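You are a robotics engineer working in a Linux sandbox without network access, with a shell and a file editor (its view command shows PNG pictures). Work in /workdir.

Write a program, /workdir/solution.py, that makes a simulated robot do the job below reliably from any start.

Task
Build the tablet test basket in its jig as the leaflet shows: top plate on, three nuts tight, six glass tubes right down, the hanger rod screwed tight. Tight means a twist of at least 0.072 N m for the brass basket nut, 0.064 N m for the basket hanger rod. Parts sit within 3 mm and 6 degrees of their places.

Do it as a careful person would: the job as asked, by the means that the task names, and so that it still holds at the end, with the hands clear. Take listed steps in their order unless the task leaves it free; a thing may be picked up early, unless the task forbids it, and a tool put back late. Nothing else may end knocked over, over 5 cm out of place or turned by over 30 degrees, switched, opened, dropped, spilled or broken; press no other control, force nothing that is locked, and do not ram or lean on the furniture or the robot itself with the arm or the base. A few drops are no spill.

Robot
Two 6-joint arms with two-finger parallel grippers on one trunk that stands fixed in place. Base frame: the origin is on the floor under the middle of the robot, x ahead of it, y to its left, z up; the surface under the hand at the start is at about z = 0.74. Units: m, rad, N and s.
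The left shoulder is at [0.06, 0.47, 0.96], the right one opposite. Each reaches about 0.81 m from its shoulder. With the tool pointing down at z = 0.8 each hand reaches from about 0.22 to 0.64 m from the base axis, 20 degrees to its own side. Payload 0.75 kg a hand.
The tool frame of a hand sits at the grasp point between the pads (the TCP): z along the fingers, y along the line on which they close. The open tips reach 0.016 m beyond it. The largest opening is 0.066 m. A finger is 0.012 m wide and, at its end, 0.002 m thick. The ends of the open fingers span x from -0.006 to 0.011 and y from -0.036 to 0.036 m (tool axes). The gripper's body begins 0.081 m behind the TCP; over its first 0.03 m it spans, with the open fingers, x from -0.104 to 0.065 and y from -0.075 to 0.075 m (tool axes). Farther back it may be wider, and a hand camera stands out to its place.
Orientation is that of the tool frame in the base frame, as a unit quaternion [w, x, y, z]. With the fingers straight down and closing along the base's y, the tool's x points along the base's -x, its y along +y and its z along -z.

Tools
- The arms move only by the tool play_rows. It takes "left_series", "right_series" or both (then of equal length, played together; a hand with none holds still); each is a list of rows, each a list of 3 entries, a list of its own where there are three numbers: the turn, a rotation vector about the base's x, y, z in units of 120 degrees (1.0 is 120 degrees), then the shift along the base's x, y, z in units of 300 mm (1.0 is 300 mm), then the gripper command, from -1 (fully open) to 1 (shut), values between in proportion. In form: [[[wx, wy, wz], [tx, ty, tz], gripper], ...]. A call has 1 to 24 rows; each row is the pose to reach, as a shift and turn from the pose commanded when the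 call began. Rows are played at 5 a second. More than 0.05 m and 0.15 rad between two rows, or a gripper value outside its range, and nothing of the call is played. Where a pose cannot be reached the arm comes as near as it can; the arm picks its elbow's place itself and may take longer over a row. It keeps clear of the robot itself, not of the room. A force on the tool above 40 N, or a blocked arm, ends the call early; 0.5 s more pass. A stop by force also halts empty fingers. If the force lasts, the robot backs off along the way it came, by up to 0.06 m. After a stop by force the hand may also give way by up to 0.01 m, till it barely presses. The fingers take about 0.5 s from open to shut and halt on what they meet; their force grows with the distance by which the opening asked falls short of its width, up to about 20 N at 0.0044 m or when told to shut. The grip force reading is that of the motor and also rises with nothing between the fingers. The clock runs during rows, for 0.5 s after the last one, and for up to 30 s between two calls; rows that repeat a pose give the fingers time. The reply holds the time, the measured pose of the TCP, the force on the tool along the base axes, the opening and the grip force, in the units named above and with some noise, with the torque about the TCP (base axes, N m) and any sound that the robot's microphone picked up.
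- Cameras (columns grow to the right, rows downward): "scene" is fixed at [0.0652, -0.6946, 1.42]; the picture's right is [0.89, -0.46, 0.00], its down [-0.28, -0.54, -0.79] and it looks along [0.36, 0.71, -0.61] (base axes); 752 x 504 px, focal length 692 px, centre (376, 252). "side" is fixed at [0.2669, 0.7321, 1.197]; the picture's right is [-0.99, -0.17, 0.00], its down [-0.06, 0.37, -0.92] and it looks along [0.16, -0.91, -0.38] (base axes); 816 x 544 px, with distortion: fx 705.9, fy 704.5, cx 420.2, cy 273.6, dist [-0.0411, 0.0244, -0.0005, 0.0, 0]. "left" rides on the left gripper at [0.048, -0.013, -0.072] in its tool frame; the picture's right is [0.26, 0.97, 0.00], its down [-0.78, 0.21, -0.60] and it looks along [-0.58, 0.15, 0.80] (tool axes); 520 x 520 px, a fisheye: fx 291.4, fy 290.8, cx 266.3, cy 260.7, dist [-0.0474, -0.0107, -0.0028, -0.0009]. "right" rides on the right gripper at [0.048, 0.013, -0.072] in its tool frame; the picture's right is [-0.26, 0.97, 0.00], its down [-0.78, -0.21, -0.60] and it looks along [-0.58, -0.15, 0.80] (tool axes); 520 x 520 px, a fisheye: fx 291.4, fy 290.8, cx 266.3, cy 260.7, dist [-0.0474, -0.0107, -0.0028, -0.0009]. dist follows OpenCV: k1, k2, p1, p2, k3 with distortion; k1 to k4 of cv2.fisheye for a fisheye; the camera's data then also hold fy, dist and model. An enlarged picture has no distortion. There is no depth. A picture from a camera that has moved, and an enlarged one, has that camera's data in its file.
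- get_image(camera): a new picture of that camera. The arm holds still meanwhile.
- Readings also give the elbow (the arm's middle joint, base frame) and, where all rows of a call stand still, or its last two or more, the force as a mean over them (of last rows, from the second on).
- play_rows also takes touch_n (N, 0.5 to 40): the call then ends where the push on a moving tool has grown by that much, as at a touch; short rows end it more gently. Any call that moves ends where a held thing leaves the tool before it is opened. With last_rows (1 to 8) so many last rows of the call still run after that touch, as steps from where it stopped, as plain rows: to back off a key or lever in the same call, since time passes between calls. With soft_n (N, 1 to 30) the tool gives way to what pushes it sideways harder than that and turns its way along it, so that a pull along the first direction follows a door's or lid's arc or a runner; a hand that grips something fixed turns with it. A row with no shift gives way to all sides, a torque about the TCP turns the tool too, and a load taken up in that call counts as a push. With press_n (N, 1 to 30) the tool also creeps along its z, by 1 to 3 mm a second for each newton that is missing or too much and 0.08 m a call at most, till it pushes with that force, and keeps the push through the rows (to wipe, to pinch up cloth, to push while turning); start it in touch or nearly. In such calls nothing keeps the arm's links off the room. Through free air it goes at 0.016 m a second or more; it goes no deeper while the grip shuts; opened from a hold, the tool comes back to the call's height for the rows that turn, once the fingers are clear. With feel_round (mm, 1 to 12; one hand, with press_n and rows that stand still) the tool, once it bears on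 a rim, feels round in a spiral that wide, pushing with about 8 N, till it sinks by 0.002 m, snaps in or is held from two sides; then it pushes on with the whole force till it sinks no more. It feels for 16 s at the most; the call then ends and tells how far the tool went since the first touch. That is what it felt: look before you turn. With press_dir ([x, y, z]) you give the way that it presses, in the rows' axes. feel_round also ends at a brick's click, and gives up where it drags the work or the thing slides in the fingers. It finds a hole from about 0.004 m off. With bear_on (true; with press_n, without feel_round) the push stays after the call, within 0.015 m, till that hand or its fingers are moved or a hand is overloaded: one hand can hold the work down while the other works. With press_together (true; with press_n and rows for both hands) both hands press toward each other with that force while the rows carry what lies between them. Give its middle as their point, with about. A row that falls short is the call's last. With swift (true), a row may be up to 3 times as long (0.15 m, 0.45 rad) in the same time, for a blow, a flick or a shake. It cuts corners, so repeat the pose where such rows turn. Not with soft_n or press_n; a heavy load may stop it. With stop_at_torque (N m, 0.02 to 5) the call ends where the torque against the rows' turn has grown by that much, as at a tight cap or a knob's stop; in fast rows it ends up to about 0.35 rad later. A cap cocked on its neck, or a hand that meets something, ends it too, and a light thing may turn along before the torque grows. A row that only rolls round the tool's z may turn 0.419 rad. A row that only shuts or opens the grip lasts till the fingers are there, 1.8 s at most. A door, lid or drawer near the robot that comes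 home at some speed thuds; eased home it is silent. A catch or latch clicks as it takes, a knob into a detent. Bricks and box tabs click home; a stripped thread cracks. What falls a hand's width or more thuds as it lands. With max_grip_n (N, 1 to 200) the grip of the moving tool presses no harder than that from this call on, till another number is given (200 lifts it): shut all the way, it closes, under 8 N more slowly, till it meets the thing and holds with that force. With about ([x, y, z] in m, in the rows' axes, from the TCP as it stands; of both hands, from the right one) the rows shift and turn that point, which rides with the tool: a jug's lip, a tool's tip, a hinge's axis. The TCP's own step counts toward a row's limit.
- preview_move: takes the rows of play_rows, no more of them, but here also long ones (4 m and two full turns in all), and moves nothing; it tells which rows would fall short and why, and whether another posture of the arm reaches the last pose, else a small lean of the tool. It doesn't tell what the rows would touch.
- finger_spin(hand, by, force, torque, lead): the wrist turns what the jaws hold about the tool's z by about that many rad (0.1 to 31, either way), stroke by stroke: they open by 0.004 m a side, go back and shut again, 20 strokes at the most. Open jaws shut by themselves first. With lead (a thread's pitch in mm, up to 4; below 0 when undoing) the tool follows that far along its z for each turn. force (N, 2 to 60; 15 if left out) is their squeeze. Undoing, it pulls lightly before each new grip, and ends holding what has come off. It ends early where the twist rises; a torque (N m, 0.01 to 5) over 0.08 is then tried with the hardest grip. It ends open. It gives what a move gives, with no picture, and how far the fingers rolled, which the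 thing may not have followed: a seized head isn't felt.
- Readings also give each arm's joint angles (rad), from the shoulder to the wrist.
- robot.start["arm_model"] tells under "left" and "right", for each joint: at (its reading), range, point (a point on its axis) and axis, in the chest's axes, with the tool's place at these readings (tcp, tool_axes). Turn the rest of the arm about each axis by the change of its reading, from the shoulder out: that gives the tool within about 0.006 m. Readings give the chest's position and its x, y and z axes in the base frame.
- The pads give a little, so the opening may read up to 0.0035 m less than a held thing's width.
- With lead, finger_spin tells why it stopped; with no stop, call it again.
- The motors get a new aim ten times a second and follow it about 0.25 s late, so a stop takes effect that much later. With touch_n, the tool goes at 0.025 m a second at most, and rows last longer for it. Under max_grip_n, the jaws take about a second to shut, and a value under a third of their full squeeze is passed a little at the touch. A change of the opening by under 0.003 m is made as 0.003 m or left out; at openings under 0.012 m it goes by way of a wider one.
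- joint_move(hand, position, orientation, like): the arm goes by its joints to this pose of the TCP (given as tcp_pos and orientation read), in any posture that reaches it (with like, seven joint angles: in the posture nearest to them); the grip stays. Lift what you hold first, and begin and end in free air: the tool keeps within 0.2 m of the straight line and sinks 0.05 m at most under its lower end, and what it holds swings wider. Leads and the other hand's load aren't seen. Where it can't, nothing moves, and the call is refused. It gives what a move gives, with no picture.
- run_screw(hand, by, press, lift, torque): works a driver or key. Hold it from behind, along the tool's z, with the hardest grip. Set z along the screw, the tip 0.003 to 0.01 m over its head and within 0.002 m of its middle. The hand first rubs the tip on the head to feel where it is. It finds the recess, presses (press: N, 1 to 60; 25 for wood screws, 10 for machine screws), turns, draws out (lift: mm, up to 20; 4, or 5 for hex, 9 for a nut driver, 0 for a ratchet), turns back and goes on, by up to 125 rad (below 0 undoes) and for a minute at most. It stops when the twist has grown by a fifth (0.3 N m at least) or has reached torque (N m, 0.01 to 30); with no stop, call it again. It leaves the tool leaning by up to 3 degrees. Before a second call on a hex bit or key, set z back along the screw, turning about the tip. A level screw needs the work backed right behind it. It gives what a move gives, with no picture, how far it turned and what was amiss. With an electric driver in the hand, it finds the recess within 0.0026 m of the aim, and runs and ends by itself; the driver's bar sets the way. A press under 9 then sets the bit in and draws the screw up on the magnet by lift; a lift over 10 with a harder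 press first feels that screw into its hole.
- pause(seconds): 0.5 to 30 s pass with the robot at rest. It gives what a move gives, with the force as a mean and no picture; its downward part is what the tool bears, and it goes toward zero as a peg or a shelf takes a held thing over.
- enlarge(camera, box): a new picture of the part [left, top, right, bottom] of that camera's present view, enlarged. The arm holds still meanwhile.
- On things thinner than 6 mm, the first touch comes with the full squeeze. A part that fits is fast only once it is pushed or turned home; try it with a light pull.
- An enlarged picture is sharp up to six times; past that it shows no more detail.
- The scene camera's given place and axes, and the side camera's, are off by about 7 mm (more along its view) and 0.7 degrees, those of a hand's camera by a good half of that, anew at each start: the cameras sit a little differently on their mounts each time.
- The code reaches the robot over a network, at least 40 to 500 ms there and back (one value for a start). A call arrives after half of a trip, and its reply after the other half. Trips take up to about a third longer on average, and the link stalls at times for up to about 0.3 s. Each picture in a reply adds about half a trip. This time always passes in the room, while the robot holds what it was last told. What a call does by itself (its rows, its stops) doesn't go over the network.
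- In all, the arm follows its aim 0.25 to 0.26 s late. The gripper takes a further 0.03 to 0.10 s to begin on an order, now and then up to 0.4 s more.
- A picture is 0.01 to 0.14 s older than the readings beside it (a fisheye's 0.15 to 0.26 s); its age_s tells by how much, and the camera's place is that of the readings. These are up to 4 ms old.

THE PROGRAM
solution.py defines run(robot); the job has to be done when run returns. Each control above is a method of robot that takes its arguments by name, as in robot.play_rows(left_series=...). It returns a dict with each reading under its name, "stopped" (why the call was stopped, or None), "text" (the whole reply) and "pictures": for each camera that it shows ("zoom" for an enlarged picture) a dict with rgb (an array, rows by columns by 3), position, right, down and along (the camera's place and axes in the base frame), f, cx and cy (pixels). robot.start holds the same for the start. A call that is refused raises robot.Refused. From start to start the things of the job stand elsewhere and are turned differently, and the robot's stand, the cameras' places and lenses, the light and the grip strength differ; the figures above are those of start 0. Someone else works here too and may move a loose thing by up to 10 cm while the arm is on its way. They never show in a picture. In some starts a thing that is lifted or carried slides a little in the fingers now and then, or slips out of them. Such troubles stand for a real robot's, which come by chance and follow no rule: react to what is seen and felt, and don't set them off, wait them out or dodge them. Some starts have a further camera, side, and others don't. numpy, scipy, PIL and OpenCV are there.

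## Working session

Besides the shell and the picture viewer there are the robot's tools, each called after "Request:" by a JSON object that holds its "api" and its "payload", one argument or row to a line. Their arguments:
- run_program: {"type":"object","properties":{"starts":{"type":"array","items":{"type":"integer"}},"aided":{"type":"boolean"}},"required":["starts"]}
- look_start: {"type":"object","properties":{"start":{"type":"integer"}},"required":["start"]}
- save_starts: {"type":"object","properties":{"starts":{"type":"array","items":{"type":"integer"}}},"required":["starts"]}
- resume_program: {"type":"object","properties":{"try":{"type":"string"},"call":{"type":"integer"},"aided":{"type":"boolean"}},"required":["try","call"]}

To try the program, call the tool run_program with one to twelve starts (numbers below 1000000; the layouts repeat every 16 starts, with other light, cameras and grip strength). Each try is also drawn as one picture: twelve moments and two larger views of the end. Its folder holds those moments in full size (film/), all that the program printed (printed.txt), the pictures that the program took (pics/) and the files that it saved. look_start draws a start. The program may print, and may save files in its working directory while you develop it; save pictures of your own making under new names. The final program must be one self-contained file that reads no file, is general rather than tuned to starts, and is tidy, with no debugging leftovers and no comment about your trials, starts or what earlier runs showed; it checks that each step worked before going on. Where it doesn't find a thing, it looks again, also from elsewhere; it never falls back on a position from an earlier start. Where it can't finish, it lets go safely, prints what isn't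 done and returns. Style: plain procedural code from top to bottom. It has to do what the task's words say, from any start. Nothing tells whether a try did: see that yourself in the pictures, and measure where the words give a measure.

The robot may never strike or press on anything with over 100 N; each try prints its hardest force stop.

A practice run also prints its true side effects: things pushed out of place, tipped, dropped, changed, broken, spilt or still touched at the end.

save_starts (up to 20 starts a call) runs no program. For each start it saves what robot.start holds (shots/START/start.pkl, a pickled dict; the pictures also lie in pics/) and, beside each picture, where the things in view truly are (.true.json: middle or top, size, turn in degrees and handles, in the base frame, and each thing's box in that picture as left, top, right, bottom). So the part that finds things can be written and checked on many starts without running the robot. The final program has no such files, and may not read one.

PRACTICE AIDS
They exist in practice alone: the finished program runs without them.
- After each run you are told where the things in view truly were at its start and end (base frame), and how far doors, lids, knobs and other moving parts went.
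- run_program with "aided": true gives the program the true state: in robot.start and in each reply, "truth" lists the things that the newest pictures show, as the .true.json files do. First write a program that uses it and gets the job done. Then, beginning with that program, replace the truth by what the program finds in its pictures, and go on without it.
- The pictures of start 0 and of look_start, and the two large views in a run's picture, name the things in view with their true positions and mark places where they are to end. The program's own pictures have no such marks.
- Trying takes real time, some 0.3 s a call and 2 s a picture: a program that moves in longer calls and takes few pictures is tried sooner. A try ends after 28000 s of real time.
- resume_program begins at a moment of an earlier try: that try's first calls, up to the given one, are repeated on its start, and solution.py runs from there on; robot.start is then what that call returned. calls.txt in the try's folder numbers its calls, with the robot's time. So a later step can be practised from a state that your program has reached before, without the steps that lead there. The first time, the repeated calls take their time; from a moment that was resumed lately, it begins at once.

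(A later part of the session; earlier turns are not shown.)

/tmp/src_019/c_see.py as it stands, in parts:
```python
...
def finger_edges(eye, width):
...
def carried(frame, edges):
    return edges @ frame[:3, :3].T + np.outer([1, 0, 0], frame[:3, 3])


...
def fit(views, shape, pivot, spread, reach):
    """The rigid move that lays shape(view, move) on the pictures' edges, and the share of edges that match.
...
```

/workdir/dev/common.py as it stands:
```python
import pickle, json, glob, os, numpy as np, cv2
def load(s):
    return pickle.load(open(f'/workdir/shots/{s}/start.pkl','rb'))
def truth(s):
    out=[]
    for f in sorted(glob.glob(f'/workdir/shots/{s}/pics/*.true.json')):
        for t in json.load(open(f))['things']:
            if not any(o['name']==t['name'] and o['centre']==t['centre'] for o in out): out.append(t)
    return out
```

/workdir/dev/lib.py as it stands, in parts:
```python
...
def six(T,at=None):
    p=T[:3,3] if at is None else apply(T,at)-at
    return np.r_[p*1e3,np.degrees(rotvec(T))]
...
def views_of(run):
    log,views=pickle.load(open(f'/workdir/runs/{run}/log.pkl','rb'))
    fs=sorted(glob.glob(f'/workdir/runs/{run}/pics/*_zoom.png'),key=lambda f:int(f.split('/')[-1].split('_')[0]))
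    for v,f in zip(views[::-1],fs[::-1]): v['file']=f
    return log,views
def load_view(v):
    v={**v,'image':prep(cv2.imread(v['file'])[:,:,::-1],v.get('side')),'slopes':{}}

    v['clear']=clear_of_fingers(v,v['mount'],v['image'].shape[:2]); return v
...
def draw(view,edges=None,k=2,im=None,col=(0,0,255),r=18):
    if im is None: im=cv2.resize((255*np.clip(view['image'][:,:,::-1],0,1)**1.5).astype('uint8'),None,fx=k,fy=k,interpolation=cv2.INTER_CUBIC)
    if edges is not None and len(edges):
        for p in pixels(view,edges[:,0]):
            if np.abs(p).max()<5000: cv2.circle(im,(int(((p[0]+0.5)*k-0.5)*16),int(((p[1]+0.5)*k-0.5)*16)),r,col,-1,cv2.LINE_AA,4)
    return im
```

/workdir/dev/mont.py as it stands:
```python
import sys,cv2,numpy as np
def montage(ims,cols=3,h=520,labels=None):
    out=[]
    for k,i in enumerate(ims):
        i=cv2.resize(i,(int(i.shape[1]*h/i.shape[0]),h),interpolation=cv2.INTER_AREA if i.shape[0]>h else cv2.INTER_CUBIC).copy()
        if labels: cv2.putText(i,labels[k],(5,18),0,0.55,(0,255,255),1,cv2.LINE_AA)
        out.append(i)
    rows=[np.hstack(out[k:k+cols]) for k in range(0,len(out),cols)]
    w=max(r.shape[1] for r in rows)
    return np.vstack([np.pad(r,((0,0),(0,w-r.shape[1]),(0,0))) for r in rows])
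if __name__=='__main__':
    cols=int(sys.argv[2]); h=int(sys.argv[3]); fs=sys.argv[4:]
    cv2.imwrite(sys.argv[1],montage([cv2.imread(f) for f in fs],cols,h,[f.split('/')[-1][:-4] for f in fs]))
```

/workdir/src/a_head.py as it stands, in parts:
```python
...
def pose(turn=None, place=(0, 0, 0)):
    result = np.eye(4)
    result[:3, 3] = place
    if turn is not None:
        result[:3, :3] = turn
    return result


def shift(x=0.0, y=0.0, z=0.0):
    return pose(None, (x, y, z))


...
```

```bash
cd /workdir/src; cat g_hand.py h_screw.py i_run.py
```

```text
# ---------------------------------------------------------------- taking a part

def ball_round(thing):
    return middle(thing), np.hypot(RADIUS[thing["kind"]], LENGTH[thing["kind"]] / 2) + 0.012


def find_again(job, arm, thing):
    """The thing's pose as the hovering hand sees it, or None if it is no longer there."""
    views, others = [look_at(arm, *ball_round(thing))], job["basket"] + without(job["loose"], thing)
    best = (CONVINCING[thing["kind"]], None)
    for turn in (0, np.pi / 3) if thing["kind"] == "plate" else (0,):
        guess = {**thing, "pose": thing["pose"] @ pose(rot_z(turn))}
        guess = moved([guess], scan(views, [guess], others, [np.eye(4)], 0.007, 0.001))[0]
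        move, share = match(views, [guess], others, freedom(guess, 0.002), 0.0015)
        if share > best[0]:
            best = (share, move @ guess["pose"])
    return best[1]


def in_hand(arm):
    return moved([arm["held"]], located(arm))[0]


def tool_for(arm, place):
    """The tool's pose that brings the held part to this place."""
    return place @ inverse(arm["held"]["pose"])


def still_held(arm):
    return -0.0045 < arm["width"] - GRIP_WIDTH[arm["held"]["kind"]] < 0.003


def measure_held(job, arm, view):
    """Find how the part sits in the fingers, also after it has slid or swung between them."""
    thing, tool = in_hand(arm), located(arm)
    kind, axis = thing["kind"], thing["pose"][:3, 2]
    across = unit(np.cross(tool[:3, 1], axis))
    pivot = pose(np.stack([across, np.cross(axis, across), axis], 1), apply(thing["pose"], grip_height(thing) * UP))
    spread = [0.01, 0.04, 0.03 * (kind == "plate"), 0.002, 0.0007, 0.001]
    slides = [shift(z=z) @ pose(rot_y(angle)) for z in (0, -0.003, -0.006) for angle in np.radians(np.arange(-15, 16, 3))]
    fits = []
    for first in (np.eye(4), scan([view], [thing], job["basket"], slides, 0.002, 0.001, pivot)):
        move, share = match([view], moved([thing], first), job["basket"], spread, 0.002, first @ pivot)
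        fits.append((share - 0.05 * len(fits), move @ first))
    share, move = max(fits, key=lambda result: result[0])
    if share > CONVINCING[kind]:
        arm["held"]["pose"] = inverse(tool) @ move @ thing["pose"]
    return share > CONVINCING[kind]


def check_held(job, arm):
    return still_held(arm) and measure_held(job, arm, look_at(arm, *ball_round(in_hand(arm))))


def settle(arm, tool, point, sideways, upward):
    """Aim again until this point of the tool is where the pose has it. False if it stays well off."""
    for attempt in range(4):
        off = apply(located(arm), point) - apply(tool, point)
        error = max(length(off[:2]) / sideways, abs(off[2]) / upward)
        if error < 1 + 0.3 * attempt or attempt == 3:
            return error < 2
        glide(arm, tool)


def take_hold(job, plan):
    """Shut the fingers on the planned part. Returns "held", "replan" if it lies a little otherwise, or "lost"."""
    arm, thing, version = plan["arm"], plan["thing"], plan["version"]
    planned = hold_on(version, plan["take"], plan["tilt"])
    make_way(job, arm)
    seen = find_again(job, arm, thing) if travel(job, arm, shift(z=HOVER) @ planned, GRIP_WIDTH[thing["kind"]] + 0.012) else None
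    if seen is None:
        return "lost"
    part = moved([version], seen @ inverse(thing["pose"]))[0]
    thing["pose"] = seen
    tool = hold_on(part, plan["take"], plan["tilt"])
    if length(tool[:3, 3] - planned[:3, 3]) > 0.005 or length(rotvec(tool @ inverse(planned))) > 0.15:
        return "replan"
    if not (glide(arm, shift(z=0.6 * HOVER) @ tool) and glide(arm, tool) and settle(arm, tool, PAD, 0.0015, 0.0015)):
        return "lost"
    part = moved([part], inverse(located(arm)))[0]
    set_fingers(arm, 0)
    arm["held"] = moved([part], shift(y=-apply(part["pose"], grip_height(part) * UP)[1]))[0]
    job["loose"] = without(job["loose"], thing)
    return "held" if still_held(arm) else "lost"


def lift(job, arm):
    return glide(arm, shift(z=HOVER) @ located(arm)) and check_held(job, arm)


def let_go(arm, opening):
    arm["held"] = None
    set_fingers(arm, opening)
    glide(arm, shift(z=0.022) @ located(arm))


def leave_on_table(job, arm, place):
    """Bring the held part straight to this place on the table and let go of it."""
    kind = arm["held"]["kind"]
    glide(arm, tool_for(arm, place), 0.003)
    job["loose"].append({"kind": kind, "pose": pose(place[:3, :3], [*in_hand(arm)["pose"][:2, 3], place[2, 3]])})
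    let_go(arm, GRIP_WIDTH[kind] + 0.012)


def set_down(job, arm, place):
    """Carry the held part to a place on the table. False if it is lost on the way."""
    travel(job, arm, tool_for(arm, shift(z=0.02) @ place))
    if not check_held(job, arm):
        return False
    glide(arm, tool_for(arm, shift(z=0.008) @ place))
    leave_on_table(job, arm, shift(z=-0.0015) @ place)
    return True


# ---------------------------------------------------------------- fitting a part

THREAD = {"nut": 0.0042, "rod": 0.0042}
SNAGS = {"plate": [LEAD_IN["plate"]], "tube": [LEAD_IN["tube"], SHOULDER + PLATE_TOP - FLOOR, 0.010 - FLOOR]}


def basket_move(job, views, pivot, also=()):
    """How the jig and its plate are displaced in these pictures, or None if they don't show."""
    move, share = match(views, job["basket"][:2], job["basket"][2:] + list(also), [0.006] * 3 + [0.002] * 3, 0.003, pivot)
    return move if share > 0.3 else None


def basket_views(job, arm, thing):
    wide = look_at(arm, job["basket"][0]["pose"][:3, 3] + 0.05 * UP, 0.07)
    return [wide] if thing["kind"] == "plate" else [wide, look_at(arm, *ball_round(thing))]


def sight_seat(job, arm, seat):
    """Take basket and held part from the same place. Returns the seat's pose as this hand sees it, or None."""
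    if not still_held(arm):
        return None
    views = basket_views(job, arm, in_hand(arm))
    move = basket_move(job, views, seat, [in_hand(arm)]) if measure_held(job, arm, views[-1]) else None
    return None if move is None else move @ seat


def inspect(job, arm, thing):
    """The pose in which a part that was let go sits on the basket, or None if it isn't there."""
    for step_back in (0, 0.015):
        if step_back:
            glide(arm, shift(z=step_back) @ located(arm))
        views = basket_views(job, arm, thing)
        move = basket_move(job, views, thing["pose"], [thing])
        if move is None:
            continue
        spread = [0.02, 0.02, 0.02 * (thing["kind"] == "plate"), 0.002, 0.002, 0.002]
        fits = [(*match(views, moved([thing], move @ shift(z=z)), moved(job["basket"], move), spread, 0.002), z) for z in (0, 0.0055)]
        better, share, z = max(fits, key=lambda result: result[1])
        if share > 0.7 * CONVINCING[thing["kind"]]:
            return inverse(move) @ better @ move @ shift(z=z) @ thing["pose"]
    return None


def lower(arm, seat, height, step=0.004):
    """Bring the held part to this height over its seat. Returns how far it stayed above that."""
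    glide(arm, tool_for(arm, seat @ shift(z=height)), step)
    return (inverse(seat) @ in_hand(arm)["pose"])[2, 3] - height


def line_up(arm, seat, height):
    lower(arm, seat, height, 0.007)
    settle(arm, tool_for(arm, seat @ shift(z=height)), arm["held"]["pose"][:3, 3], 0.0007, 0.0015)


def pass_snag(arm, seat, height):
    """Lower the held part past an edge at this height. If it lands on the edge, lift it and swing its foot aside a little."""
    for attempt in range(4):
        pivot = shift(z=height + 0.06)
        aimed = seat @ pivot @ pose(rot(0.015 * (attempt > 0) * rot_z(2.1 * attempt)[:, 0])) @ inverse(pivot)
        line_up(arm, aimed, height + 0.004)
        if lower(arm, aimed, height - 0.005) < 0.0025:
            return True
    return False


def through_hole(job, seat):
    """A tube's seat, leaning so that it passes through the middle of the plate's hole."""
    holes = apply(job["basket"][1]["pose"], [[*socket, PLATE_TOP / 2] for socket in SOCKETS]) - seat[:3, 3]
    return pose(swing(UP, min(holes, key=length)) @ seat[:3, :3], seat[:3, 3])


def enter(job, arm, seat, seen):
    """One try at bringing the held part from above its seat down into it, or onto its thread."""
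    kind = arm["held"]["kind"]
    if kind not in THREAD:
        if not all(pass_snag(arm, seen, height) for height in SNAGS[kind]):
            return False
        return kind == "tube" or lower(arm, seen, -0.001) < 0.0035
    line_up(arm, seen, LEAD_IN[kind] + 0.0035)
    lower(arm, seen, THREAD[kind] - 0.002, 0.003)
    seen = sight_seat(job, arm, seat)
    if seen is None:
        return False
    foot = (inverse(seen) @ in_hand(arm)["pose"])[:3, 3]
    return length(foot[:2]) + foot[2] < THREAD[kind] + 0.0038


def insert(job, plan):
    """Put the held part into its seat, let go and see where it is. False if that doesn't show, or if it wouldn't go in."""
    arm, kind = plan["arm"], plan["thing"]["kind"]
    seat = through_hole(job, plan["goal"]) if kind == "tube" else plan["goal"]
    travel(job, arm, tool_for(arm, seat @ shift(z=LEAD_IN[kind] + 0.008)))
    seen = seat
    for attempt in range(6):
        sighted = sight_seat(job, arm, seat)
        seen = seen if sighted is None else sighted
        if sighted is not None and enter(job, arm, seat, seen) or not still_held(arm):
            break
        lower(arm, seen, LEAD_IN[kind] + 0.008 + 0.004 * (attempt % 2), 0.008)
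    else:
        return False
    let_go(arm, GRIP_WIDTH[kind] + 0.005)
    thing = {"kind": kind, "pose": seat @ shift(z=THREAD.get(kind, 0))}
    sits = inspect(job, arm, thing)
    if sits is None:
        return False
    if length(middle({**thing, "pose": sits}) - middle(thing)) > 0.003:
        job["loose"].append({**thing, "pose": sits})
    else:
        flat = pose(rot_z(heading(sits[:, 0])), [*sits[:2, 3], seat[2, 3]])
        job["basket"].append({**thing, "pose": flat} if kind == "plate" else thing)
    return True


# ---------------------------------------------------------------- screwing

PITCH = 0.0007
TWIST = 0.1
STROKE_SPARE = 0.008
BEAR_DOWN = 0.0015


def plan_strokes(job, thing):
    """The arm, tilt and range of spins with which the thing is best screwed down, or None."""
    costs = grasp_costs(job, thing, 0.015, STROKE_SPARE)
    step, best = SPINS[1], (np.inf, None)
    for arm, tilt in np.ndindex(costs.shape[:2]):
        joints = np.array([joints_for(job["arms"][arm], hold_on(thing, spin, TILTS[tilt])) for spin in SPINS])
        flips = np.abs(joints - np.roll(joints, 1, 0)).max(1) > 0.45
        for first in range(len(SPINS)):
            for count in range(3, 28):
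                span = np.arange(first, first + count + 1) % len(SPINS)
                if costs[arm, tilt, span].max() == np.inf or flips[span[1:]].any():
                    break
                cost = 14 / (count * step) + 0.4 * costs[arm, tilt, span].max()
                if cost < best[0]:
                    best = (cost, (job["arms"][arm], TILTS[tilt], (first + count) * step, first * step))
    return best[1]


def sweep(arm, thing, tilt, start, end, step):
    """The commands that carry the fingers round the thing from one (spin, height) to another."""
    count = int(abs(end[0] - start[0]) / step) + 1
    tools = [hold_on(moved([thing], shift(z=z))[0], spin, tilt) for spin, z in np.linspace(start, end, count + 1)[1:]]
    return commands_for(arm, [joints_for(arm, tool) for tool in tools])


def regrip(arm, thing, tilt, start, end):
    """Open, swing to the other spin and shut. True if the fingers are then on the thing."""
    wide = grip_for(GRIP_WIDTH[thing["kind"]] + STROKE_SPARE)
    *swinging, resting = sweep(arm, thing, tilt, start, end, 0.41 / (1 + 1.5 * abs(np.sin(tilt))))
    steps = [(command, wide) for command in [arm["command"], *swinging, swinging[-1], resting]] + [(resting, 1)]
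    return play(arm, steps, swift=True) and abs(arm["width"] - GRIP_WIDTH[thing["kind"]]) < 0.004


def turn(arm, thing, tilt, start, end, step):
    """Turn the gripped thing. Returns the spin that the fingers got to, and whether the twist stopped them."""
    steps = [(command, 1) for command in sweep(arm, thing, tilt, start, end, step)[:-1]]
    free = play(arm, steps, swift=step > 0.12, stop_at_torque=TWIST)
    now = heading((inverse(thing["pose"]) @ located(arm))[:3, 1]) - np.pi / 2
    between_ends = (start[0] + end[0]) / 2
    return between_ends + wrap(now - between_ends), not free and "torque" in arm["stopped"]


def run_down(arm, thing, tilt, first, last, height):
    """Turn stroke by stroke, from first to last spin. True once the twist has stopped two strokes."""
    spin, stops = (first + last) / 2, 0
    for _ in range(int(60 / (first - last)) + 6):
        start = (first + last) / 2 if stops else first
        if not regrip(arm, thing, tilt, (spin, height), (start, height)):
            return False
        step = (0.3 if height > 0.0012 and not stops else 0.2) / (1 + 1.5 * abs(np.sin(tilt)))
        sunk = max(height - PITCH * (start - last) / (2 * np.pi), 0)
        spin, stopped = turn(arm, thing, tilt, (start, height - BEAR_DOWN), (last, sunk - BEAR_DOWN), step)
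        height = max(height - PITCH * (start - spin) / (2 * np.pi), 0)
        stops += stopped
        if stops == 2:
            return True
    return False


def screw_down(job, thing):
    """Screw a part that sits on its thread down till it is tight. One that is gone is struck from the basket."""
    kind = thing["kind"]
    job["basket"] = without(job["basket"], thing)
    seat = min(open_seats(job, kind), key=lambda seat: length(seat[:3, 3] - thing["pose"][:3, 3]))
    seated = {"kind": kind, "pose": pose(None, seat[:3, 3])}
    height, strokes, twisted = thing["pose"][2, 3] - seat[2, 3], plan_strokes(job, seated), False
    if strokes is None:
        job["basket"].append(thing)
        return False
    arm, tilt, first, last = strokes
    grip = shift(z=height) @ hold_on(seated, (first + last) / 2, tilt)
    with_it = {**job, "basket": job["basket"] + [thing]}
    make_way(with_it, arm)
    travel(with_it, arm, shift(z=0.02) @ grip, GRIP_WIDTH[kind] + STROKE_SPARE)
    move = basket_move(job, basket_views(job, arm, thing), seat, [thing])
    if move is not None:
        off = shift(*(apply(move, seat[:3, 3]) - seat[:3, 3]))
        twisted = glide(arm, off @ grip) and run_down(arm, moved([seated], off)[0], tilt, first, last, height)
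    let_go(arm, GRIP_WIDTH[kind] + STROKE_SPARE)
    sits = inspect(job, arm, seated)
    if sits is None:
        return False
    height = np.clip(sits[2, 3] - seat[2, 3], 0, THREAD[kind])
    job["basket"].append({**moved([seated], shift(z=height))[0], "tight": twisted and height < 0.002})
    return job["basket"][-1]["tight"]


# ---------------------------------------------------------------- the job

def prepare(job):
    """Find the jig, calibrate both arms on it and list the loose parts."""
    for arm in job["arms"]:
        jump(arm, backward(arm["hand"], resting_place(arm)))
    for arm in job["arms"]:
        if not (calibrate_arm(job, arm) or calibrate_arm(job, arm)):
            return False
        if arm is job["arms"][0]:
            anchor_room(job, arm)
            go_high(arm, resting_place(arm))
    survey(job)
    return True


def free_hand(job, arm):
    """After a setback: set down what the hand still holds, and lift it clear."""
    if arm["held"] and still_held(arm):
        thing = in_hand(arm)
        laid = shift(z=RADIUS[thing["kind"]]) @ lying(heading(thing["pose"][:, 2])) @ shift(z=-LENGTH[thing["kind"]] / 2)
        places = [spot @ (np.eye(4) if upright(thing) and thing["kind"] != "rod" else laid) @ pose(rot_z(spin))
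                  for spot in resting_spots(job, max(LENGTH[thing["kind"]] / 2, RADIUS[thing["kind"]])) for spin in SPINS]
        costs = [posture_cost(arm, tool_for(arm, place), HOVER) + 4 * tool_for(arm, place)[2, 2] for place in places]
        if places and set_down(job, arm, places[int(np.argmin(costs))]):
            return
    let_go(arm, min(arm["width"] + 0.008, FULL_OPENING))


def carry_out(job, plan):
    """Make a planned move. False if the table has to be looked at again."""
    arm, outcome = plan["arm"], take_hold(job, plan)
    if outcome == "replan":
        return True
    if outcome == "held" and plan.get("slide"):
        leave_on_table(job, arm, plan["goal"])
        job["slid"] = True
        return False
    if outcome == "held" and lift(job, arm) and (insert(job, plan) if plan["final"] else set_down(job, arm, plan["goal"])):
        return True
    free_hand(job, arm)
    return False


def finished(job, kind):
    return sum(kind not in THREAD or thing.get("tight", False) for thing in fitted(job, kind))


def fit_all(job, kind):
    """Fit all parts of this kind. After a setback the table is looked over again."""
    setbacks = 0
    for _ in range(8 * NEEDED[kind] + 10):
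        if finished(job, kind) == NEEDED[kind] or setbacks > 5:
            break
        slack = [thing for thing in fitted(job, kind) if kind in THREAD and not thing.get("tight")]
        if slack:
            setbacks += not screw_down(job, slack[0])
            continue
        plan = plan_move(job, "tube", shut_in_later(job)) if kind == "plate" else None
        plan = plan or plan_move(job, kind, loose(job, kind)) or (None if job["slid"] else plan_slide(job, kind))
        if plan is None or not carry_out(job, plan):
            setbacks += 1
            survey(job)
    return finished(job, kind) == NEEDED[kind]


def run(robot):
    job = {"arms": [new_arm(robot, hand) for hand in HANDS], "basket": [], "loose": [], "surveys": 0, "slid": False,
           "free": np.zeros(MAP_SIZE[::-1], np.float32)}
    if not prepare(job):
        print("Not done: the jig was not found, so nothing was fitted.")
        return
    done = all(fit_all(job, kind) for kind in NEEDED)
    make_way(job, None)
    lacking = ["%d %s" % (count - finished(job, kind), kind) for kind, count in NEEDED.items() if finished(job, kind) < count]
    print("The basket is built." if done else "Not done. Not fitted or not tight: " + ", ".join(lacking))
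```

```bash
cd /workdir/dev; python3 sm.py 023_start{16,17,18,24,25,26,27,31}; cat build.py wrap.py tr.py full.py lib.py ov.py
```

```text
== 023_start16
100@131 survey True 11
100@131 plate R final t20 c0.9 eT
117@176 nut L final t28 c2.1 eT
140@213 STROKES   right ,     36 , 450 , 350    .......................SS True
201@420 nut L final t28 c6.6 eT
222@456 STROKES   left ,     28 , 380 , 240    ................SS True
269@627 PLAN nut NONE
269@627 nut L slide t10 c1.9 FAIL
333@710 survey True 8
333@710 nut L final t28 c3.4 eT
353@759 STROKES   right ,     10 , 490 , 320    ............SS True
392@886 tube L final t36 c4.1 eT
415@930 tube R final t28 c3.5 eT
442@978 tube R final t28 c3.0 eT
467@1018 tube R final t20 c2.7 eT
494@1061 tube R final t20 c5.4 eT
522@1105 PLAN tube NONE
577@1166 survey True 2
577@1166 PLAN tube NONE
633@1245 survey True 2
633@1245 PLAN tube NONE
689@1324 survey True 2
689@1324 PLAN tube NONE
745@1406 survey True 2
745@1406 PLAN tube NONE
801@1488 survey True 2
801@1488 PLAN tube NONE
857@1572 survey True 2
858@1596 END rss 426 MB
== 023_start17
100@176 survey True 11
100@176 plate L final t0 c0.1 eT
117@229 nut L final t0 c0.9 eT
138@270 STROKES   left ,      0 , 450 , 180    ........SS True
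171@376 nut L final t0 c0.9 eT
194@417 STROKES   left ,      0 , 460 , 190    ........SS True
227@524 nut L final t0 c0.9 eT
245@556 STROKES   left ,      0 , 460 , 190    ........SS True
278@664 tube L final t10 c2.2 eT
301@712 tube L final t28 c3.4 eT
326@764 tube L final t10 c1.9 eT
350@812 tube L final t28 c4.0 eT
381@875 tube R relay t0 c4.2
398@918 tube L final t0 c1.7 eT
422@969 tube R lay t90 c10.5
436@1016 tube L relay t-52 c9.0 fetch replan w 37.1
440@1036 tube L relay t-60 c8.7
454@1076 tube L final t10 c3.1 eT
478@1122 rod L final t0 c0.0 eT
501@1164 STROKES   left ,      0 , 460 , 190    ........SS True
535@1278 END rss 402 MB
== 023_start18
105@143 survey True 11
105@143 plate L final t0 c0.0 eT
123@190 nut L final t0 c0.9 eT
144@222 STROKES   left ,      0 , 450 , 180    ........SS True
177@323 nut L final t0 c1.3 eT
196@351 STROKES   left ,      0 , 460 , 190    ........SS True
229@451 nut L final t0 c1.4 eT
248@479 STROKES   left ,      0 , 460 , 190    ........SS True
281@582 tube L final t0 c2.1 eT
304@622 tube L final t10 c3.0 eT
331@667 tube L final t20 c3.2 eT
362@717 tube L final t28 c3.6 eT
388@761 tube R relay t0 c4.4
403@794 tube L final t10 c1.9 eT
427@836 tube R lay t90 c10.6
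443@876 tube L relay t-52 c9.4
459@917 tube L final t0 c3.5 eT
482@954 rod L final t0 c0.0 eT
501@981 rod L final t0 c3.5 eF eF eT !play_rows left joints allow a turn about the tool's z of: [4.189, -1.92] / heard: thud inspect None FAIL
597@1094 survey False 0
597@1094 PLAN rod NONE
652@1165 survey False 0
652@1165 PLAN rod NONE
708@1238 survey True 1
708@1238 PLAN rod NONE
708@1238 PLAN rod NONE
764@1312 survey False 0
764@1312 PLAN rod NONE
820@1384 survey False 0
820@1384 PLAN rod NONE
876@1456 survey True 1
877@1464 END rss 415 MB
== 023_start24
58@66 END rss 137 MB
== 023_start25
100@116 survey True 11
100@116 plate L final t20 c0.5 s12! eF s12! eF s12! eF s12! eF held False seat None held False seat None held False FAIL
238@295 survey True 11
238@295 plate L final t20 c0.7 eT
256@341 nut L final t20 c1.8 eT
278@371 STROKES   left ,     36 , 370 , 260    ...................SS True
331@550 nut L final t20 c1.8 eT
353@579 STROKES   right ,     36 , 470 , 340    ................SS True
400@774 nut L final t36 c2.8 eT
422@807 STROKES   left ,      0 , 450 , 180    ........SS True
455@902 tube R final t36 c4.1 eT
485@952 tube R relay t0 c5.7
499@977 tube L final t28 c3.2 eT
524@1019 tube R final t28 c3.6 eT
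550@1060 tube R relay t0 c5.1
564@1085 tube L final t10 c2.6 eT
588@1124 tube R relay t0 c7.6
603@1155 tube L final t20 c5.1 eT
626@1194 PLAN tube NONE
626@1194 PLAN tube NONE
682@1250 survey True 2
682@1250 PLAN tube NONE
682@1250 tube L slide t10 c4.3 FAIL
747@1340 survey True 2
747@1340 PLAN tube NONE
802@1411 survey True 2
802@1411 PLAN tube NONE
858@1484 survey True 2
858@1484 PLAN tube NONE
914@1559 survey True 2
914@1559 PLAN tube NONE
970@1635 survey True 2
971@1658 END rss 401 MB
== 023_start26
100@127 survey True 11
100@127 tube L lay t-90 c11.9
116@185 plate L final t0 c0.0 eT
134@216 nut L final t0 c0.9 eT
153@240 STROKES   left ,      0 , 450 , 180    ........SS True
186@335 nut L final t0 c0.9 eT
207@366 STROKES   left ,      0 , 450 , 180    ........SS True
240@459 nut L final t0 c0.9 eT
261@486 STROKES   left ,      0 , 450 , 180    ........SS True
294@579 tube L final t0 c2.1 eT
320@620 tube L final t28 c3.0 eT
343@658 tube R relay t0 c4.4
358@690 tube L final t10 c1.9 eT
382@732 tube L final t36 c4.3 eT
406@771 tube R relay t0 c4.4
420@800 tube L final t10 c1.9 eT
446@843 tube L relay t52 c9.5 fetch replan w 37.4
450@864 tube R relay t-60 c8.7
467@909 tube L final t10 c3.2 eT
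491@951 rod L final t0 c0.0 eT
512@979 STROKES   left ,      0 , 450 , 180    ........SS True
546@1077 END rss 414 MB
== 023_start27
100@152 survey True 11
100@152 plate L final t0 c0.0 eT
118@189 nut L final t0 c0.9 eT
138@221 STROKES   left ,      0 , 460 , 190    .......SS True
168@315 nut L final t0 c0.9 eT
187@346 STROKES   left ,      0 , 450 , 180    ........SS True
220@446 nut L final t10 c1.1 eT
241@481 STROKES   left ,      0 , 460 , 190    ........SS True
274@581 tube L final t10 c2.2 eT
300@627 tube L final t20 c3.0 eT
323@670 tube L final t10 c1.9 eT
349@715 tube L final t28 c3.4 eT
376@763 tube R relay t0 c4.4
391@797 tube L final t10 c1.9 s65! eF eT
446@888 tube R relay t0 c5.6
461@922 tube L final t10 c3.1 eT
491@976 rod L final t0 c0.0 eT
513@1010 STROKES   left ,      0 , 460 , 190    ........SS True
547@1116 END rss 345 MB
== 023_start31
58@66 END rss 136 MB
import sys,glob
src=''.join(open(f).read() for f in sorted(glob.glob('/workdir/src/*.py')))
if len(sys.argv)>1:
    src=src.replace('\ndef run(robot):','\ndef real_run(robot):')+open('/workdir/dev/wrap.py').read()+'\n'+''.join(open('/workdir/dev/'+f).read() for f in sys.argv[1:])
open('/workdir/solution.py','w').write(src); compile(src,'solution','exec'); print(src.count('\n'),'lines')


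# ================= development wrapper =================
import pickle, time, os, traceback
np.set_printoptions(precision=2, suppress=True, linewidth=200)
DEV = {"n": 0, "log": [], "views": [], "time": 0, "verbose": False, "last": None}
def brief(r):
    return " / ".join(l for l in r["text"].split("\n") if l.strip() and not l.startswith(("left_", "right_", "chest", "time")))[:500]
class Proxy:
    def __init__(self, robot):
        self._r = robot; self.start = robot.start; self.Refused = robot.Refused; DEV["last"] = robot.start
    def __getattr__(self, name):
        f = getattr(self._r, name)
        def call(**kw):
            try:
                r = f(**kw)
            except self.Refused as e:
                say("  ! REFUSED", name, e); raise
            DEV["n"] += 1; DEV["time"] = r.get("time", DEV["time"])
            if "left_tcp_pos" in r: DEV["last"] = r
            if r.get("truth"): DEV["truth"] = r["truth"]
            small = {k: v for k, v in r.items() if k != "pictures"}
            DEV["log"].append((DEV["n"], name, {k: v for k, v in kw.items() if not k.endswith("series")}, small))
            t = r.get("text", "").lower()
            if r.get("stopped") or "out of reach" in t or name == "finger_spin" or "feel_round" in kw or "sound" in t or "heard" in t:
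                say("  !", name, r.get("stopped") or brief(r))
            return r
        return call
def say(*a):
    with open("dev.txt", "a") as f: print("[%d %.0fs cpu%.0f]" % (DEV["n"], DEV["time"], time.process_time()), *a, file=f)
_snap = snap
def snap(arm, box, *a):
    v = _snap(arm, box, *a); v["n"] = DEV["n"]; v["side"] = len(v["image"])
    DEV["views"].append({**{k: x for k, x in v.items() if k not in ("image", "slopes", "clear")}, "mount": arm["mount"], "hand": arm["hand"], "tag": DEV.get("tag"),
                         "held": arm["held"] and dict(arm["held"]), "tool": located(arm), "things": [dict(t) for t in DEV["job"]["basket"] + DEV["job"]["loose"]] if "job" in DEV else []})
    return v
def six(T, at=None):
    p = T[:3, 3] if at is None else apply(T, at) - at
    return np.r_[p * 1e3, np.degrees(rotvec(T))]
_add_fix = add_fix
def add_fix(job, arm, view, seen):
    if DEV["verbose"]: say(arm["hand"], "fix", len(arm["fixes"]), six(inverse(job["basket"][0]["pose"]) @ seen))
    _add_fix(job, arm, view, seen)
_follow = follow
def follow(arm, path, *a, **k):
    ok = _follow(arm, path, *a, **k)
    DEV["log"].append((DEV["n"], "follow", arm["hand"], (path[-1], arm["q"].copy(), arm["command"].copy(), None, len(path), arm["held"] is not None)))
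    return ok
_match = match
def match(views, things, others, spread, reach, pivot=None):
    move, share = _match(views, things, others, spread, reach, pivot)
    if DEV["verbose"]:
        p = things[0]["pose"] if pivot is None else pivot
        say("    match", things[0]["kind"], len(things), "share %.2f" % share, six(move, p[:3, 3]))
    if len(views) <= 2: DEV["log"].append((DEV["n"], "match", [v.get("n") for v in views], (moved(things, move), [dict(o) for o in others], share)))
    return move, share
_survey = survey
def survey(job):
    v, DEV["verbose"] = DEV["verbose"], False
    ok = _survey(job); DEV["verbose"] = v
    say("survey", ok, " ".join("%s(%.0f,%.0f%s)" % (t["kind"], *(middle(t)[:2] * 1e3), "" if upright(t) else ",lying") for t in job["loose"]))
    return ok
def strip(job):
    return {**job, "arms": [{**a, "robot": None} for a in job["arms"]]}
def save(job, name="", extra=None):
    pickle.dump((DEV["n"], strip(job), extra), open("job_%d.pkl" % DEV["n"], "wb")); say("SAVED", name)
def restore(robot, run, n):
    DEV["n"], job, extra = pickle.load(open("/workdir/runs/%s/job_%d.pkl" % (run, n), "rb"))
    for a in job["arms"]:
        a["robot"] = robot
        if a["hand"] + "_tcp_pos" in robot.start:
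            old = a["q"]; take_reading(a, robot.start); say("restored", a["hand"], (a["q"] - old) * 1e3)
    DEV["job"] = job
    return job, extra
def status(arm, tag="", frame=None):
    T = located(arm) if not arm["held"] else in_hand(arm)["pose"]
    say(tag, arm["hand"], six(T if frame is None else inverse(frame) @ T), "w %.1f" % (arm["width"] * 1e3), "g", DEV["last"][arm["hand"] + "_grasp_force"], "F", arm["force"], "M", arm["torque"])
def tell_truth(*names):
    say("   truth", [(t["name"].split()[-1], t["centre"], t["yaw"], t["tilt"], {k: v for k, v in t.items() if k not in ("name", "centre", "yaw", "tilt", "size", "box", "foot_top_z")}) for t in DEV.get("truth", []) if any(n in t["name"] for n in names)])
def run(robot):
    try:
        main(Proxy(robot))
    except Exception:
        say(traceback.format_exc()); print(traceback.format_exc())
    import resource; say("END rss %d MB" % (resource.getrusage(resource.RUSAGE_SELF).ru_maxrss // 1024))
    pickle.dump((DEV["log"], DEV["views"]), open("log.pkl", "wb"))
# tracing of the main functions
def _trace(name, after=None, before=None):
    f = globals()[name]
    def g(*a, **k):
        if before: before(*a, **k)
        r = f(*a, **k)
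        if after: after(r, *a, **k)
        return r
    globals()[name] = g
def tell_plan(p, job, kind, things=True):
    if not things: return
    if p is None: say("PLAN", kind, "NONE"); return
    say("PLAN", kind, p["arm"]["hand"], "slide" if p.get("slide") else "final" if p["final"] else "relay" if p["goal"][2, 2] > 0.9 else "lay", "tilt %.0f cost %.1f" % (np.degrees(p["tilt"]), p["cost"]), "from", np.round(middle(p["thing"]) * 1e3), "to", np.round(p["goal"][:3, 3] * 1e3), "grip %.0f" % (grip_height(p["version"]) * 1e3))
def near_truth(kind, at=None):
    name = {"nut": "nut", "rod": "hanger rod", "tube": "glass", "plate": "top plate"}[kind]
    T = [t for t in DEV["last"].get("truth", DEV.get("truth", [])) if name in t["name"]]
    if at is not None: T = sorted(T, key=lambda t: length(np.array(t["centre"]) - at))[:1]
    return [(t["centre"], t["yaw"], t["tilt"]) for t in T]
def shares(k):
    return ["%.2f" % l[3][2] for l in DEV["log"][-8:] if l[1] == "match"][-k:]
def checkpoint(job, *a):
    DEV["job"] = job
    if DEV["log"] and [l for l in DEV["log"] if l[1] in ("play_rows", "enlarge", "joint_move")]: save(job)
_trace("plan_move", tell_plan); _trace("plan_slide", tell_plan)
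_trace("prepare", before=lambda job: DEV.update(job=job))
_trace("carry_out", lambda r, job, plan: say("move_one", r), checkpoint)
_trace("screw_down", lambda r, job, thing: say("screw_down", r, near_truth(thing["kind"], middle(thing))), checkpoint)
_trace("find_again", lambda r, job, arm, thing: say("  find_again", None if r is None else six(r @ inverse(thing["pose"]), middle(thing)), shares(2 if thing["kind"] == "plate" else 1)))
_trace("take_hold", lambda r, job, plan: say("  fetch", r, "w %.1f" % (plan["arm"]["width"] * 1e3), "g", DEV["last"][plan["arm"]["hand"] + "_grasp_force"], "F", plan["arm"]["force"]))
_trace("measure_held", lambda r, job, arm, view: say("    held", r, six(inverse(DEV["old"]) @ arm["held"]["pose"]), shares(2)), lambda job, arm, view: DEV.update(old=arm["held"]["pose"]))
_trace("sight_seat", lambda r, job, arm, seat: say("    seat", None if r is None else (six(inverse(seat) @ r), "part", six(inverse(r) @ in_hand(arm)["pose"])), shares(1)))
_trace("lower", lambda r, arm, seat, height, *a: status(arm, "    lower %.1f" % (height * 1e3), seat))
_trace("settle", lambda r, arm, tool, point, *a: say("    settle", r, (apply(located(arm), point) - apply(tool, point)) * 1e3))
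_trace("pass_snag", lambda r, arm, seat, height: say("    snag %.0f" % (height * 1e3), r))
_trace("enter", lambda r, job, arm, *a: say("  enter", r, near_truth(arm["held"]["kind"], middle(in_hand(arm)))))
_trace("leave_on_table", lambda r, job, arm, place: say("  left", middle(job["loose"][-1]) * 1e3, near_truth(job["loose"][-1]["kind"], middle(job["loose"][-1]))))
_trace("inspect", lambda r, job, arm, thing: say("  inspect", None if r is None else six(inverse(thing["pose"]) @ r), shares(3), near_truth(thing["kind"], middle(thing))))
_trace("plan_strokes", lambda r, *a: say("STROKES", r and (r[0]["hand"], np.degrees(r[1:]))))
_trace("free_hand", before=lambda job, arm: say("  free_hand", arm["held"] and arm["held"]["kind"], "w %.1f" % (arm["width"] * 1e3)))
def _tell_stroke(r, arm, thing, tilt, start, end, *a):
    off = (apply(located(arm), PAD) - apply(hold_on(moved([thing], shift(z=end[1]))[0], r[0] if a else end[0], tilt), PAD)) * 1e3
    say("    turn" if a else "    regrip", (round(start[0] - r[0], 2), r[1]) if a else r, "h %.1f" % (end[1] * 1e3), off, "w %.1f" % (arm["width"] * 1e3), "F", arm["force"], "Mz %.2f roll %.2f" % (arm["torque"][2], arm["torque"] @ located(arm)[:3, 2]), near_truth(thing["kind"], middle(thing)) if a else "")
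_trace("regrip", _tell_stroke); _trace("turn", _tell_stroke)
_trace("calibrate_arm", lambda r, job, arm: say("calibrated", arm["hand"], r, len(arm["fixes"])))
def main(robot):
    real_run(robot)
import glob,pickle,time,sys,json
exec(''.join(open(f).read() for f in sorted(glob.glob('/workdir/src/*.py'))))
from mont import montage
import common
np.set_printoptions(precision=2,suppress=True,linewidth=200)
def six(T,at=None):
    p=T[:3,3] if at is None else apply(T,at)-at
    return np.r_[p*1e3,np.degrees(rotvec(T))]
def prep(rgb,side=None): return cv2.GaussianBlur(cv2.resize(np.sqrt(rgb.astype(np.float32)/255),(side or len(rgb),)*2,interpolation=cv2.INTER_AREA),(0,0),0.7)
def views_of(run):
    log,views=pickle.load(open(f'/workdir/runs/{run}/log.pkl','rb'))
    fs=sorted(glob.glob(f'/workdir/runs/{run}/pics/*_zoom.png'),key=lambda f:int(f.split('/')[-1].split('_')[0]))
    for v,f in zip(views[::-1],fs[::-1]): v['file']=f
    return log,views
def load_view(v):
    v={**v,'image':prep(cv2.imread(v['file'])[:,:,::-1],v.get('side')),'slopes':{}}

    v['clear']=clear_of_fingers(v,v['mount'],v['image'].shape[:2]); return v
def true_things(s,jig):
    T=common.truth(s%16); F=[t for t in T if t['name']=='basket frame'][0]['centre']; M=jig['pose']@shift(-F[0],-F[1],-0.756)
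    K={'basket top plate':'plate','glass basket tube':'tube','brass basket nut':'nut','basket hanger rod':'rod','hanger stand':'stand'}
    return [(K[t['name']],apply(M,t['centre']),t['tilt'],t['yaw']) for t in T if t['name'] in K]
def job_of(run,name): return pickle.load(open(f'/workdir/runs/{run}/job_{name}.pkl','rb'))[1]
def draw(view,edges=None,k=2,im=None,col=(0,0,255),r=18):
    if im is None: im=cv2.resize((255*np.clip(view['image'][:,:,::-1],0,1)**1.5).astype('uint8'),None,fx=k,fy=k,interpolation=cv2.INTER_CUBIC)
    if edges is not None and len(edges):
        for p in pixels(view,edges[:,0]):
            if np.abs(p).max()<5000: cv2.circle(im,(int(((p[0]+0.5)*k-0.5)*16),int(((p[1]+0.5)*k-0.5)*16)),r,col,-1,cv2.LINE_AA,4)
    return im
exec(open('lib.py').read())
# usage: ov.py out run:n[:raw] ...   draws view n with the matches made on it
ims=[]
for a in sys.argv[2:]:
    run,n,*raw=a.split(':'); log,views=views_of(run); n=int(n)
    v=load_view([v for v in views if v['n']==n][0]); k=720/len(v['image']); im=draw(v,k=k)
    ms=[l[3] for l in log if l[1]=='match' and n in l[2]]
    if not raw:
        for kind in {m[0][0]['kind'] for m in ms}:
            m=max([m for m in ms if m[0][0]['kind']==kind],key=lambda m:m[2])
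            draw(v,outline(v,m[0],m[1]),k,im,(0,0,255) if kind!='jig' else (255,0,0),20)
    cv2.putText(im,a,(5,20),0,0.6,(0,255,255),2); ims.append(cv2.resize(im,(720,720)))
while len(ims)%min(3,len(ims)): ims.append(0*ims[0])
c=min(3,len(ims))
cv2.imwrite(sys.argv[1],np.vstack([np.hstack(ims[i:i+c]) for i in range(0,len(ims),c)]))
```

```bash
cd /workdir/runs; cat 023_start24/dev.txt | head -20; cat 023_start24/calls.txt | head -30; ls 023_start24 023_start24/pics | head -60
```

```text
[30 35s cpu2] calibrated left False 0
[58 66s cpu3] calibrated left False 0
[58 66s cpu3] END rss 137 MB
1 1.5 s joint_move
2 3.3 s joint_move
3 7.1 s play_rows
4 8.3 s play_rows
5 8.4 s enlarge
6 9.7 s play_rows
7 9.8 s enlarge
8 11.1 s play_rows
9 11.3 s enlarge
10 14.4 s play_rows
11 15.6 s play_rows
12 15.7 s enlarge
13 17.0 s play_rows
14 17.1 s enlarge
15 18.2 s play_rows
16 18.3 s enlarge
17 22.8 s play_rows
18 24.1 s play_rows
19 24.2 s enlarge
20 25.4 s play_rows
21 25.6 s enlarge
22 26.9 s play_rows
23 27.0 s enlarge
24 31.1 s play_rows
25 32.3 s play_rows
26 32.4 s enlarge
27 33.7 s play_rows
28 33.8 s enlarge
29 35.1 s play_rows
30 35.2 s enlarge
023_start24:
calls.txt
dev.txt
film
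film.png
log.pkl
pics
printed.txt
solution.py

023_start24/pics:
000_left.json
000_left.png
000_right.json
000_right.png
000_scene.json
000_scene.png
000_side.json
000_side.png
006_zoom.json
006_zoom.png
008_zoom.json
008_zoom.png
010_zoom.json
010_zoom.png
014_zoom.json
014_zoom.png
016_zoom.json
016_zoom.png
018_zoom.json
018_zoom.png
022_zoom.json
022_zoom.png
024_zoom.json
024_zoom.png
026_zoom.json
026_zoom.png
030_zoom.json
030_zoom.png
032_zoom.json
032_zoom.png
034_zoom.json
034_zoom.png
038_zoom.json
038_zoom.png
040_zoom.json
040_zoom.png
042_zoom.json
042_zoom.png
046_zoom.json
046_zoom.png
048_zoom.json
048_zoom.png
050_zoom.json
050_zoom.png
054_zoom.json
054_zoom.png
056_zoom.json
056_zoom.png
058_zoom.json
```

```bash
cd /workdir/dev; cat > m1.py <<'E'
exec(open('lib.py').read())
ims=[]
for run in sys.argv[1:]:
    log,views=views_of(run)
    V=[load_view(v) for v in views[:3]]
    mount=V[0]['mount']; eye=mount[:3,3]
    V=[{**v,'camera':mount} for v in V]
    best=(0,None); out=[]
    for first in (shift(), shift(0.004), shift(-0.004), shift(y=0.004), shift(y=-0.004)):
        for reach, turn in ((0.005, 0.003), (0.001, 0.01)):
            move, share = fit(V, lambda view, move: carried(move @ first, finger_edges(eye, view["width"])), pose(None, eye), [turn] * 3 + [0.005] * 3, reach)
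            first = move @ first
        out.append('%.2f'%share)
        if share>best[0]: best=(share,first)
    print(run,out,six(best[1],eye))
    for v in V[::2]:
        k=600/len(v['image']); ims.append(cv2.resize(draw(v,carried(best[1],finger_edges(eye,v['width'])),k),(600,600)))
cv2.imwrite('a.png',np.vstack([np.hstack(ims[i:i+2]) for i in range(0,min(len(ims),4),2)]))
E
python3 m1.py 023_start24 023_start31 023_start{16,17,18,25,26,27} 022_start{0,1,2,4,9,10,14}
```

```text
023_start24 ['0.38', '0.33', '0.39', '0.13', '0.25'] [-2.97 -1.64 -3.4  -0.28  0.16  0.08]
023_start31 ['0.11', '0.11', '0.38', '0.28', '0.11'] [-7.03  2.54  1.21 -0.03 -0.26  0.32]
023_start16 ['0.77', '0.30', '0.77', '0.16', '0.77'] [-0.68 -1.53  0.06 -0.22  0.15 -0.29]
023_start17 ['0.26', '0.23', '0.82', '0.31', '0.32'] [-6.59  0.69  6.83  0.08 -0.2   0.03]
023_start18 ['0.79', '0.18', '0.79', '0.12', '0.79'] [-1.48 -2.43 -2.94  0.28  0.01  0.08]
023_start25 ['0.79', '0.26', '0.79', '0.79', '0.24'] [-1.68  1.35 -3.99  0.25 -0.13  0.34]
023_start26 ['0.38', '0.38', '0.82', '0.29', '0.82'] [-0.57 -2.75  2.46 -0.09  0.08  0.61]
023_start27 ['0.30', '0.35', '0.86', '0.30', '0.32'] [-6.16  0.41  5.79  0.14 -0.32  0.3 ]
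022_start0 ['0.79', '0.15', '0.79', '0.25', '0.79'] [ 1.82 -2.47 -3.29  0.31 -0.04  0.22]
022_start1 ['0.17', '0.25', '0.18', '0.82', '0.12'] [ 3.32  5.94 -0.88  0.04 -0.02 -0.28]
022_start2 ['0.80', '0.27', '0.80', '0.14', '0.80'] [-1.92 -2.57 -1.06  0.36  0.27  0.04]
022_start4 ['0.85', '0.32', '0.85', '0.85', '0.32'] [-2.68  2.18  3.22  0.05 -0.02  0.02]
022_start9 ['0.83', '0.83', '0.83', '0.27', '0.83'] [-0.3  -0.31  2.84  0.18 -0.    0.06]
022_start10 ['0.82', '0.38', '0.35', '0.82', '0.20'] [-2.23  3.33  2.15 -0.29  0.25  0.01]
022_start14 ['0.81', '0.81', '0.20', '0.81', '0.18'] [ 1.81  3.29 -3.17  0.15  0.28 -0.1 ]
```

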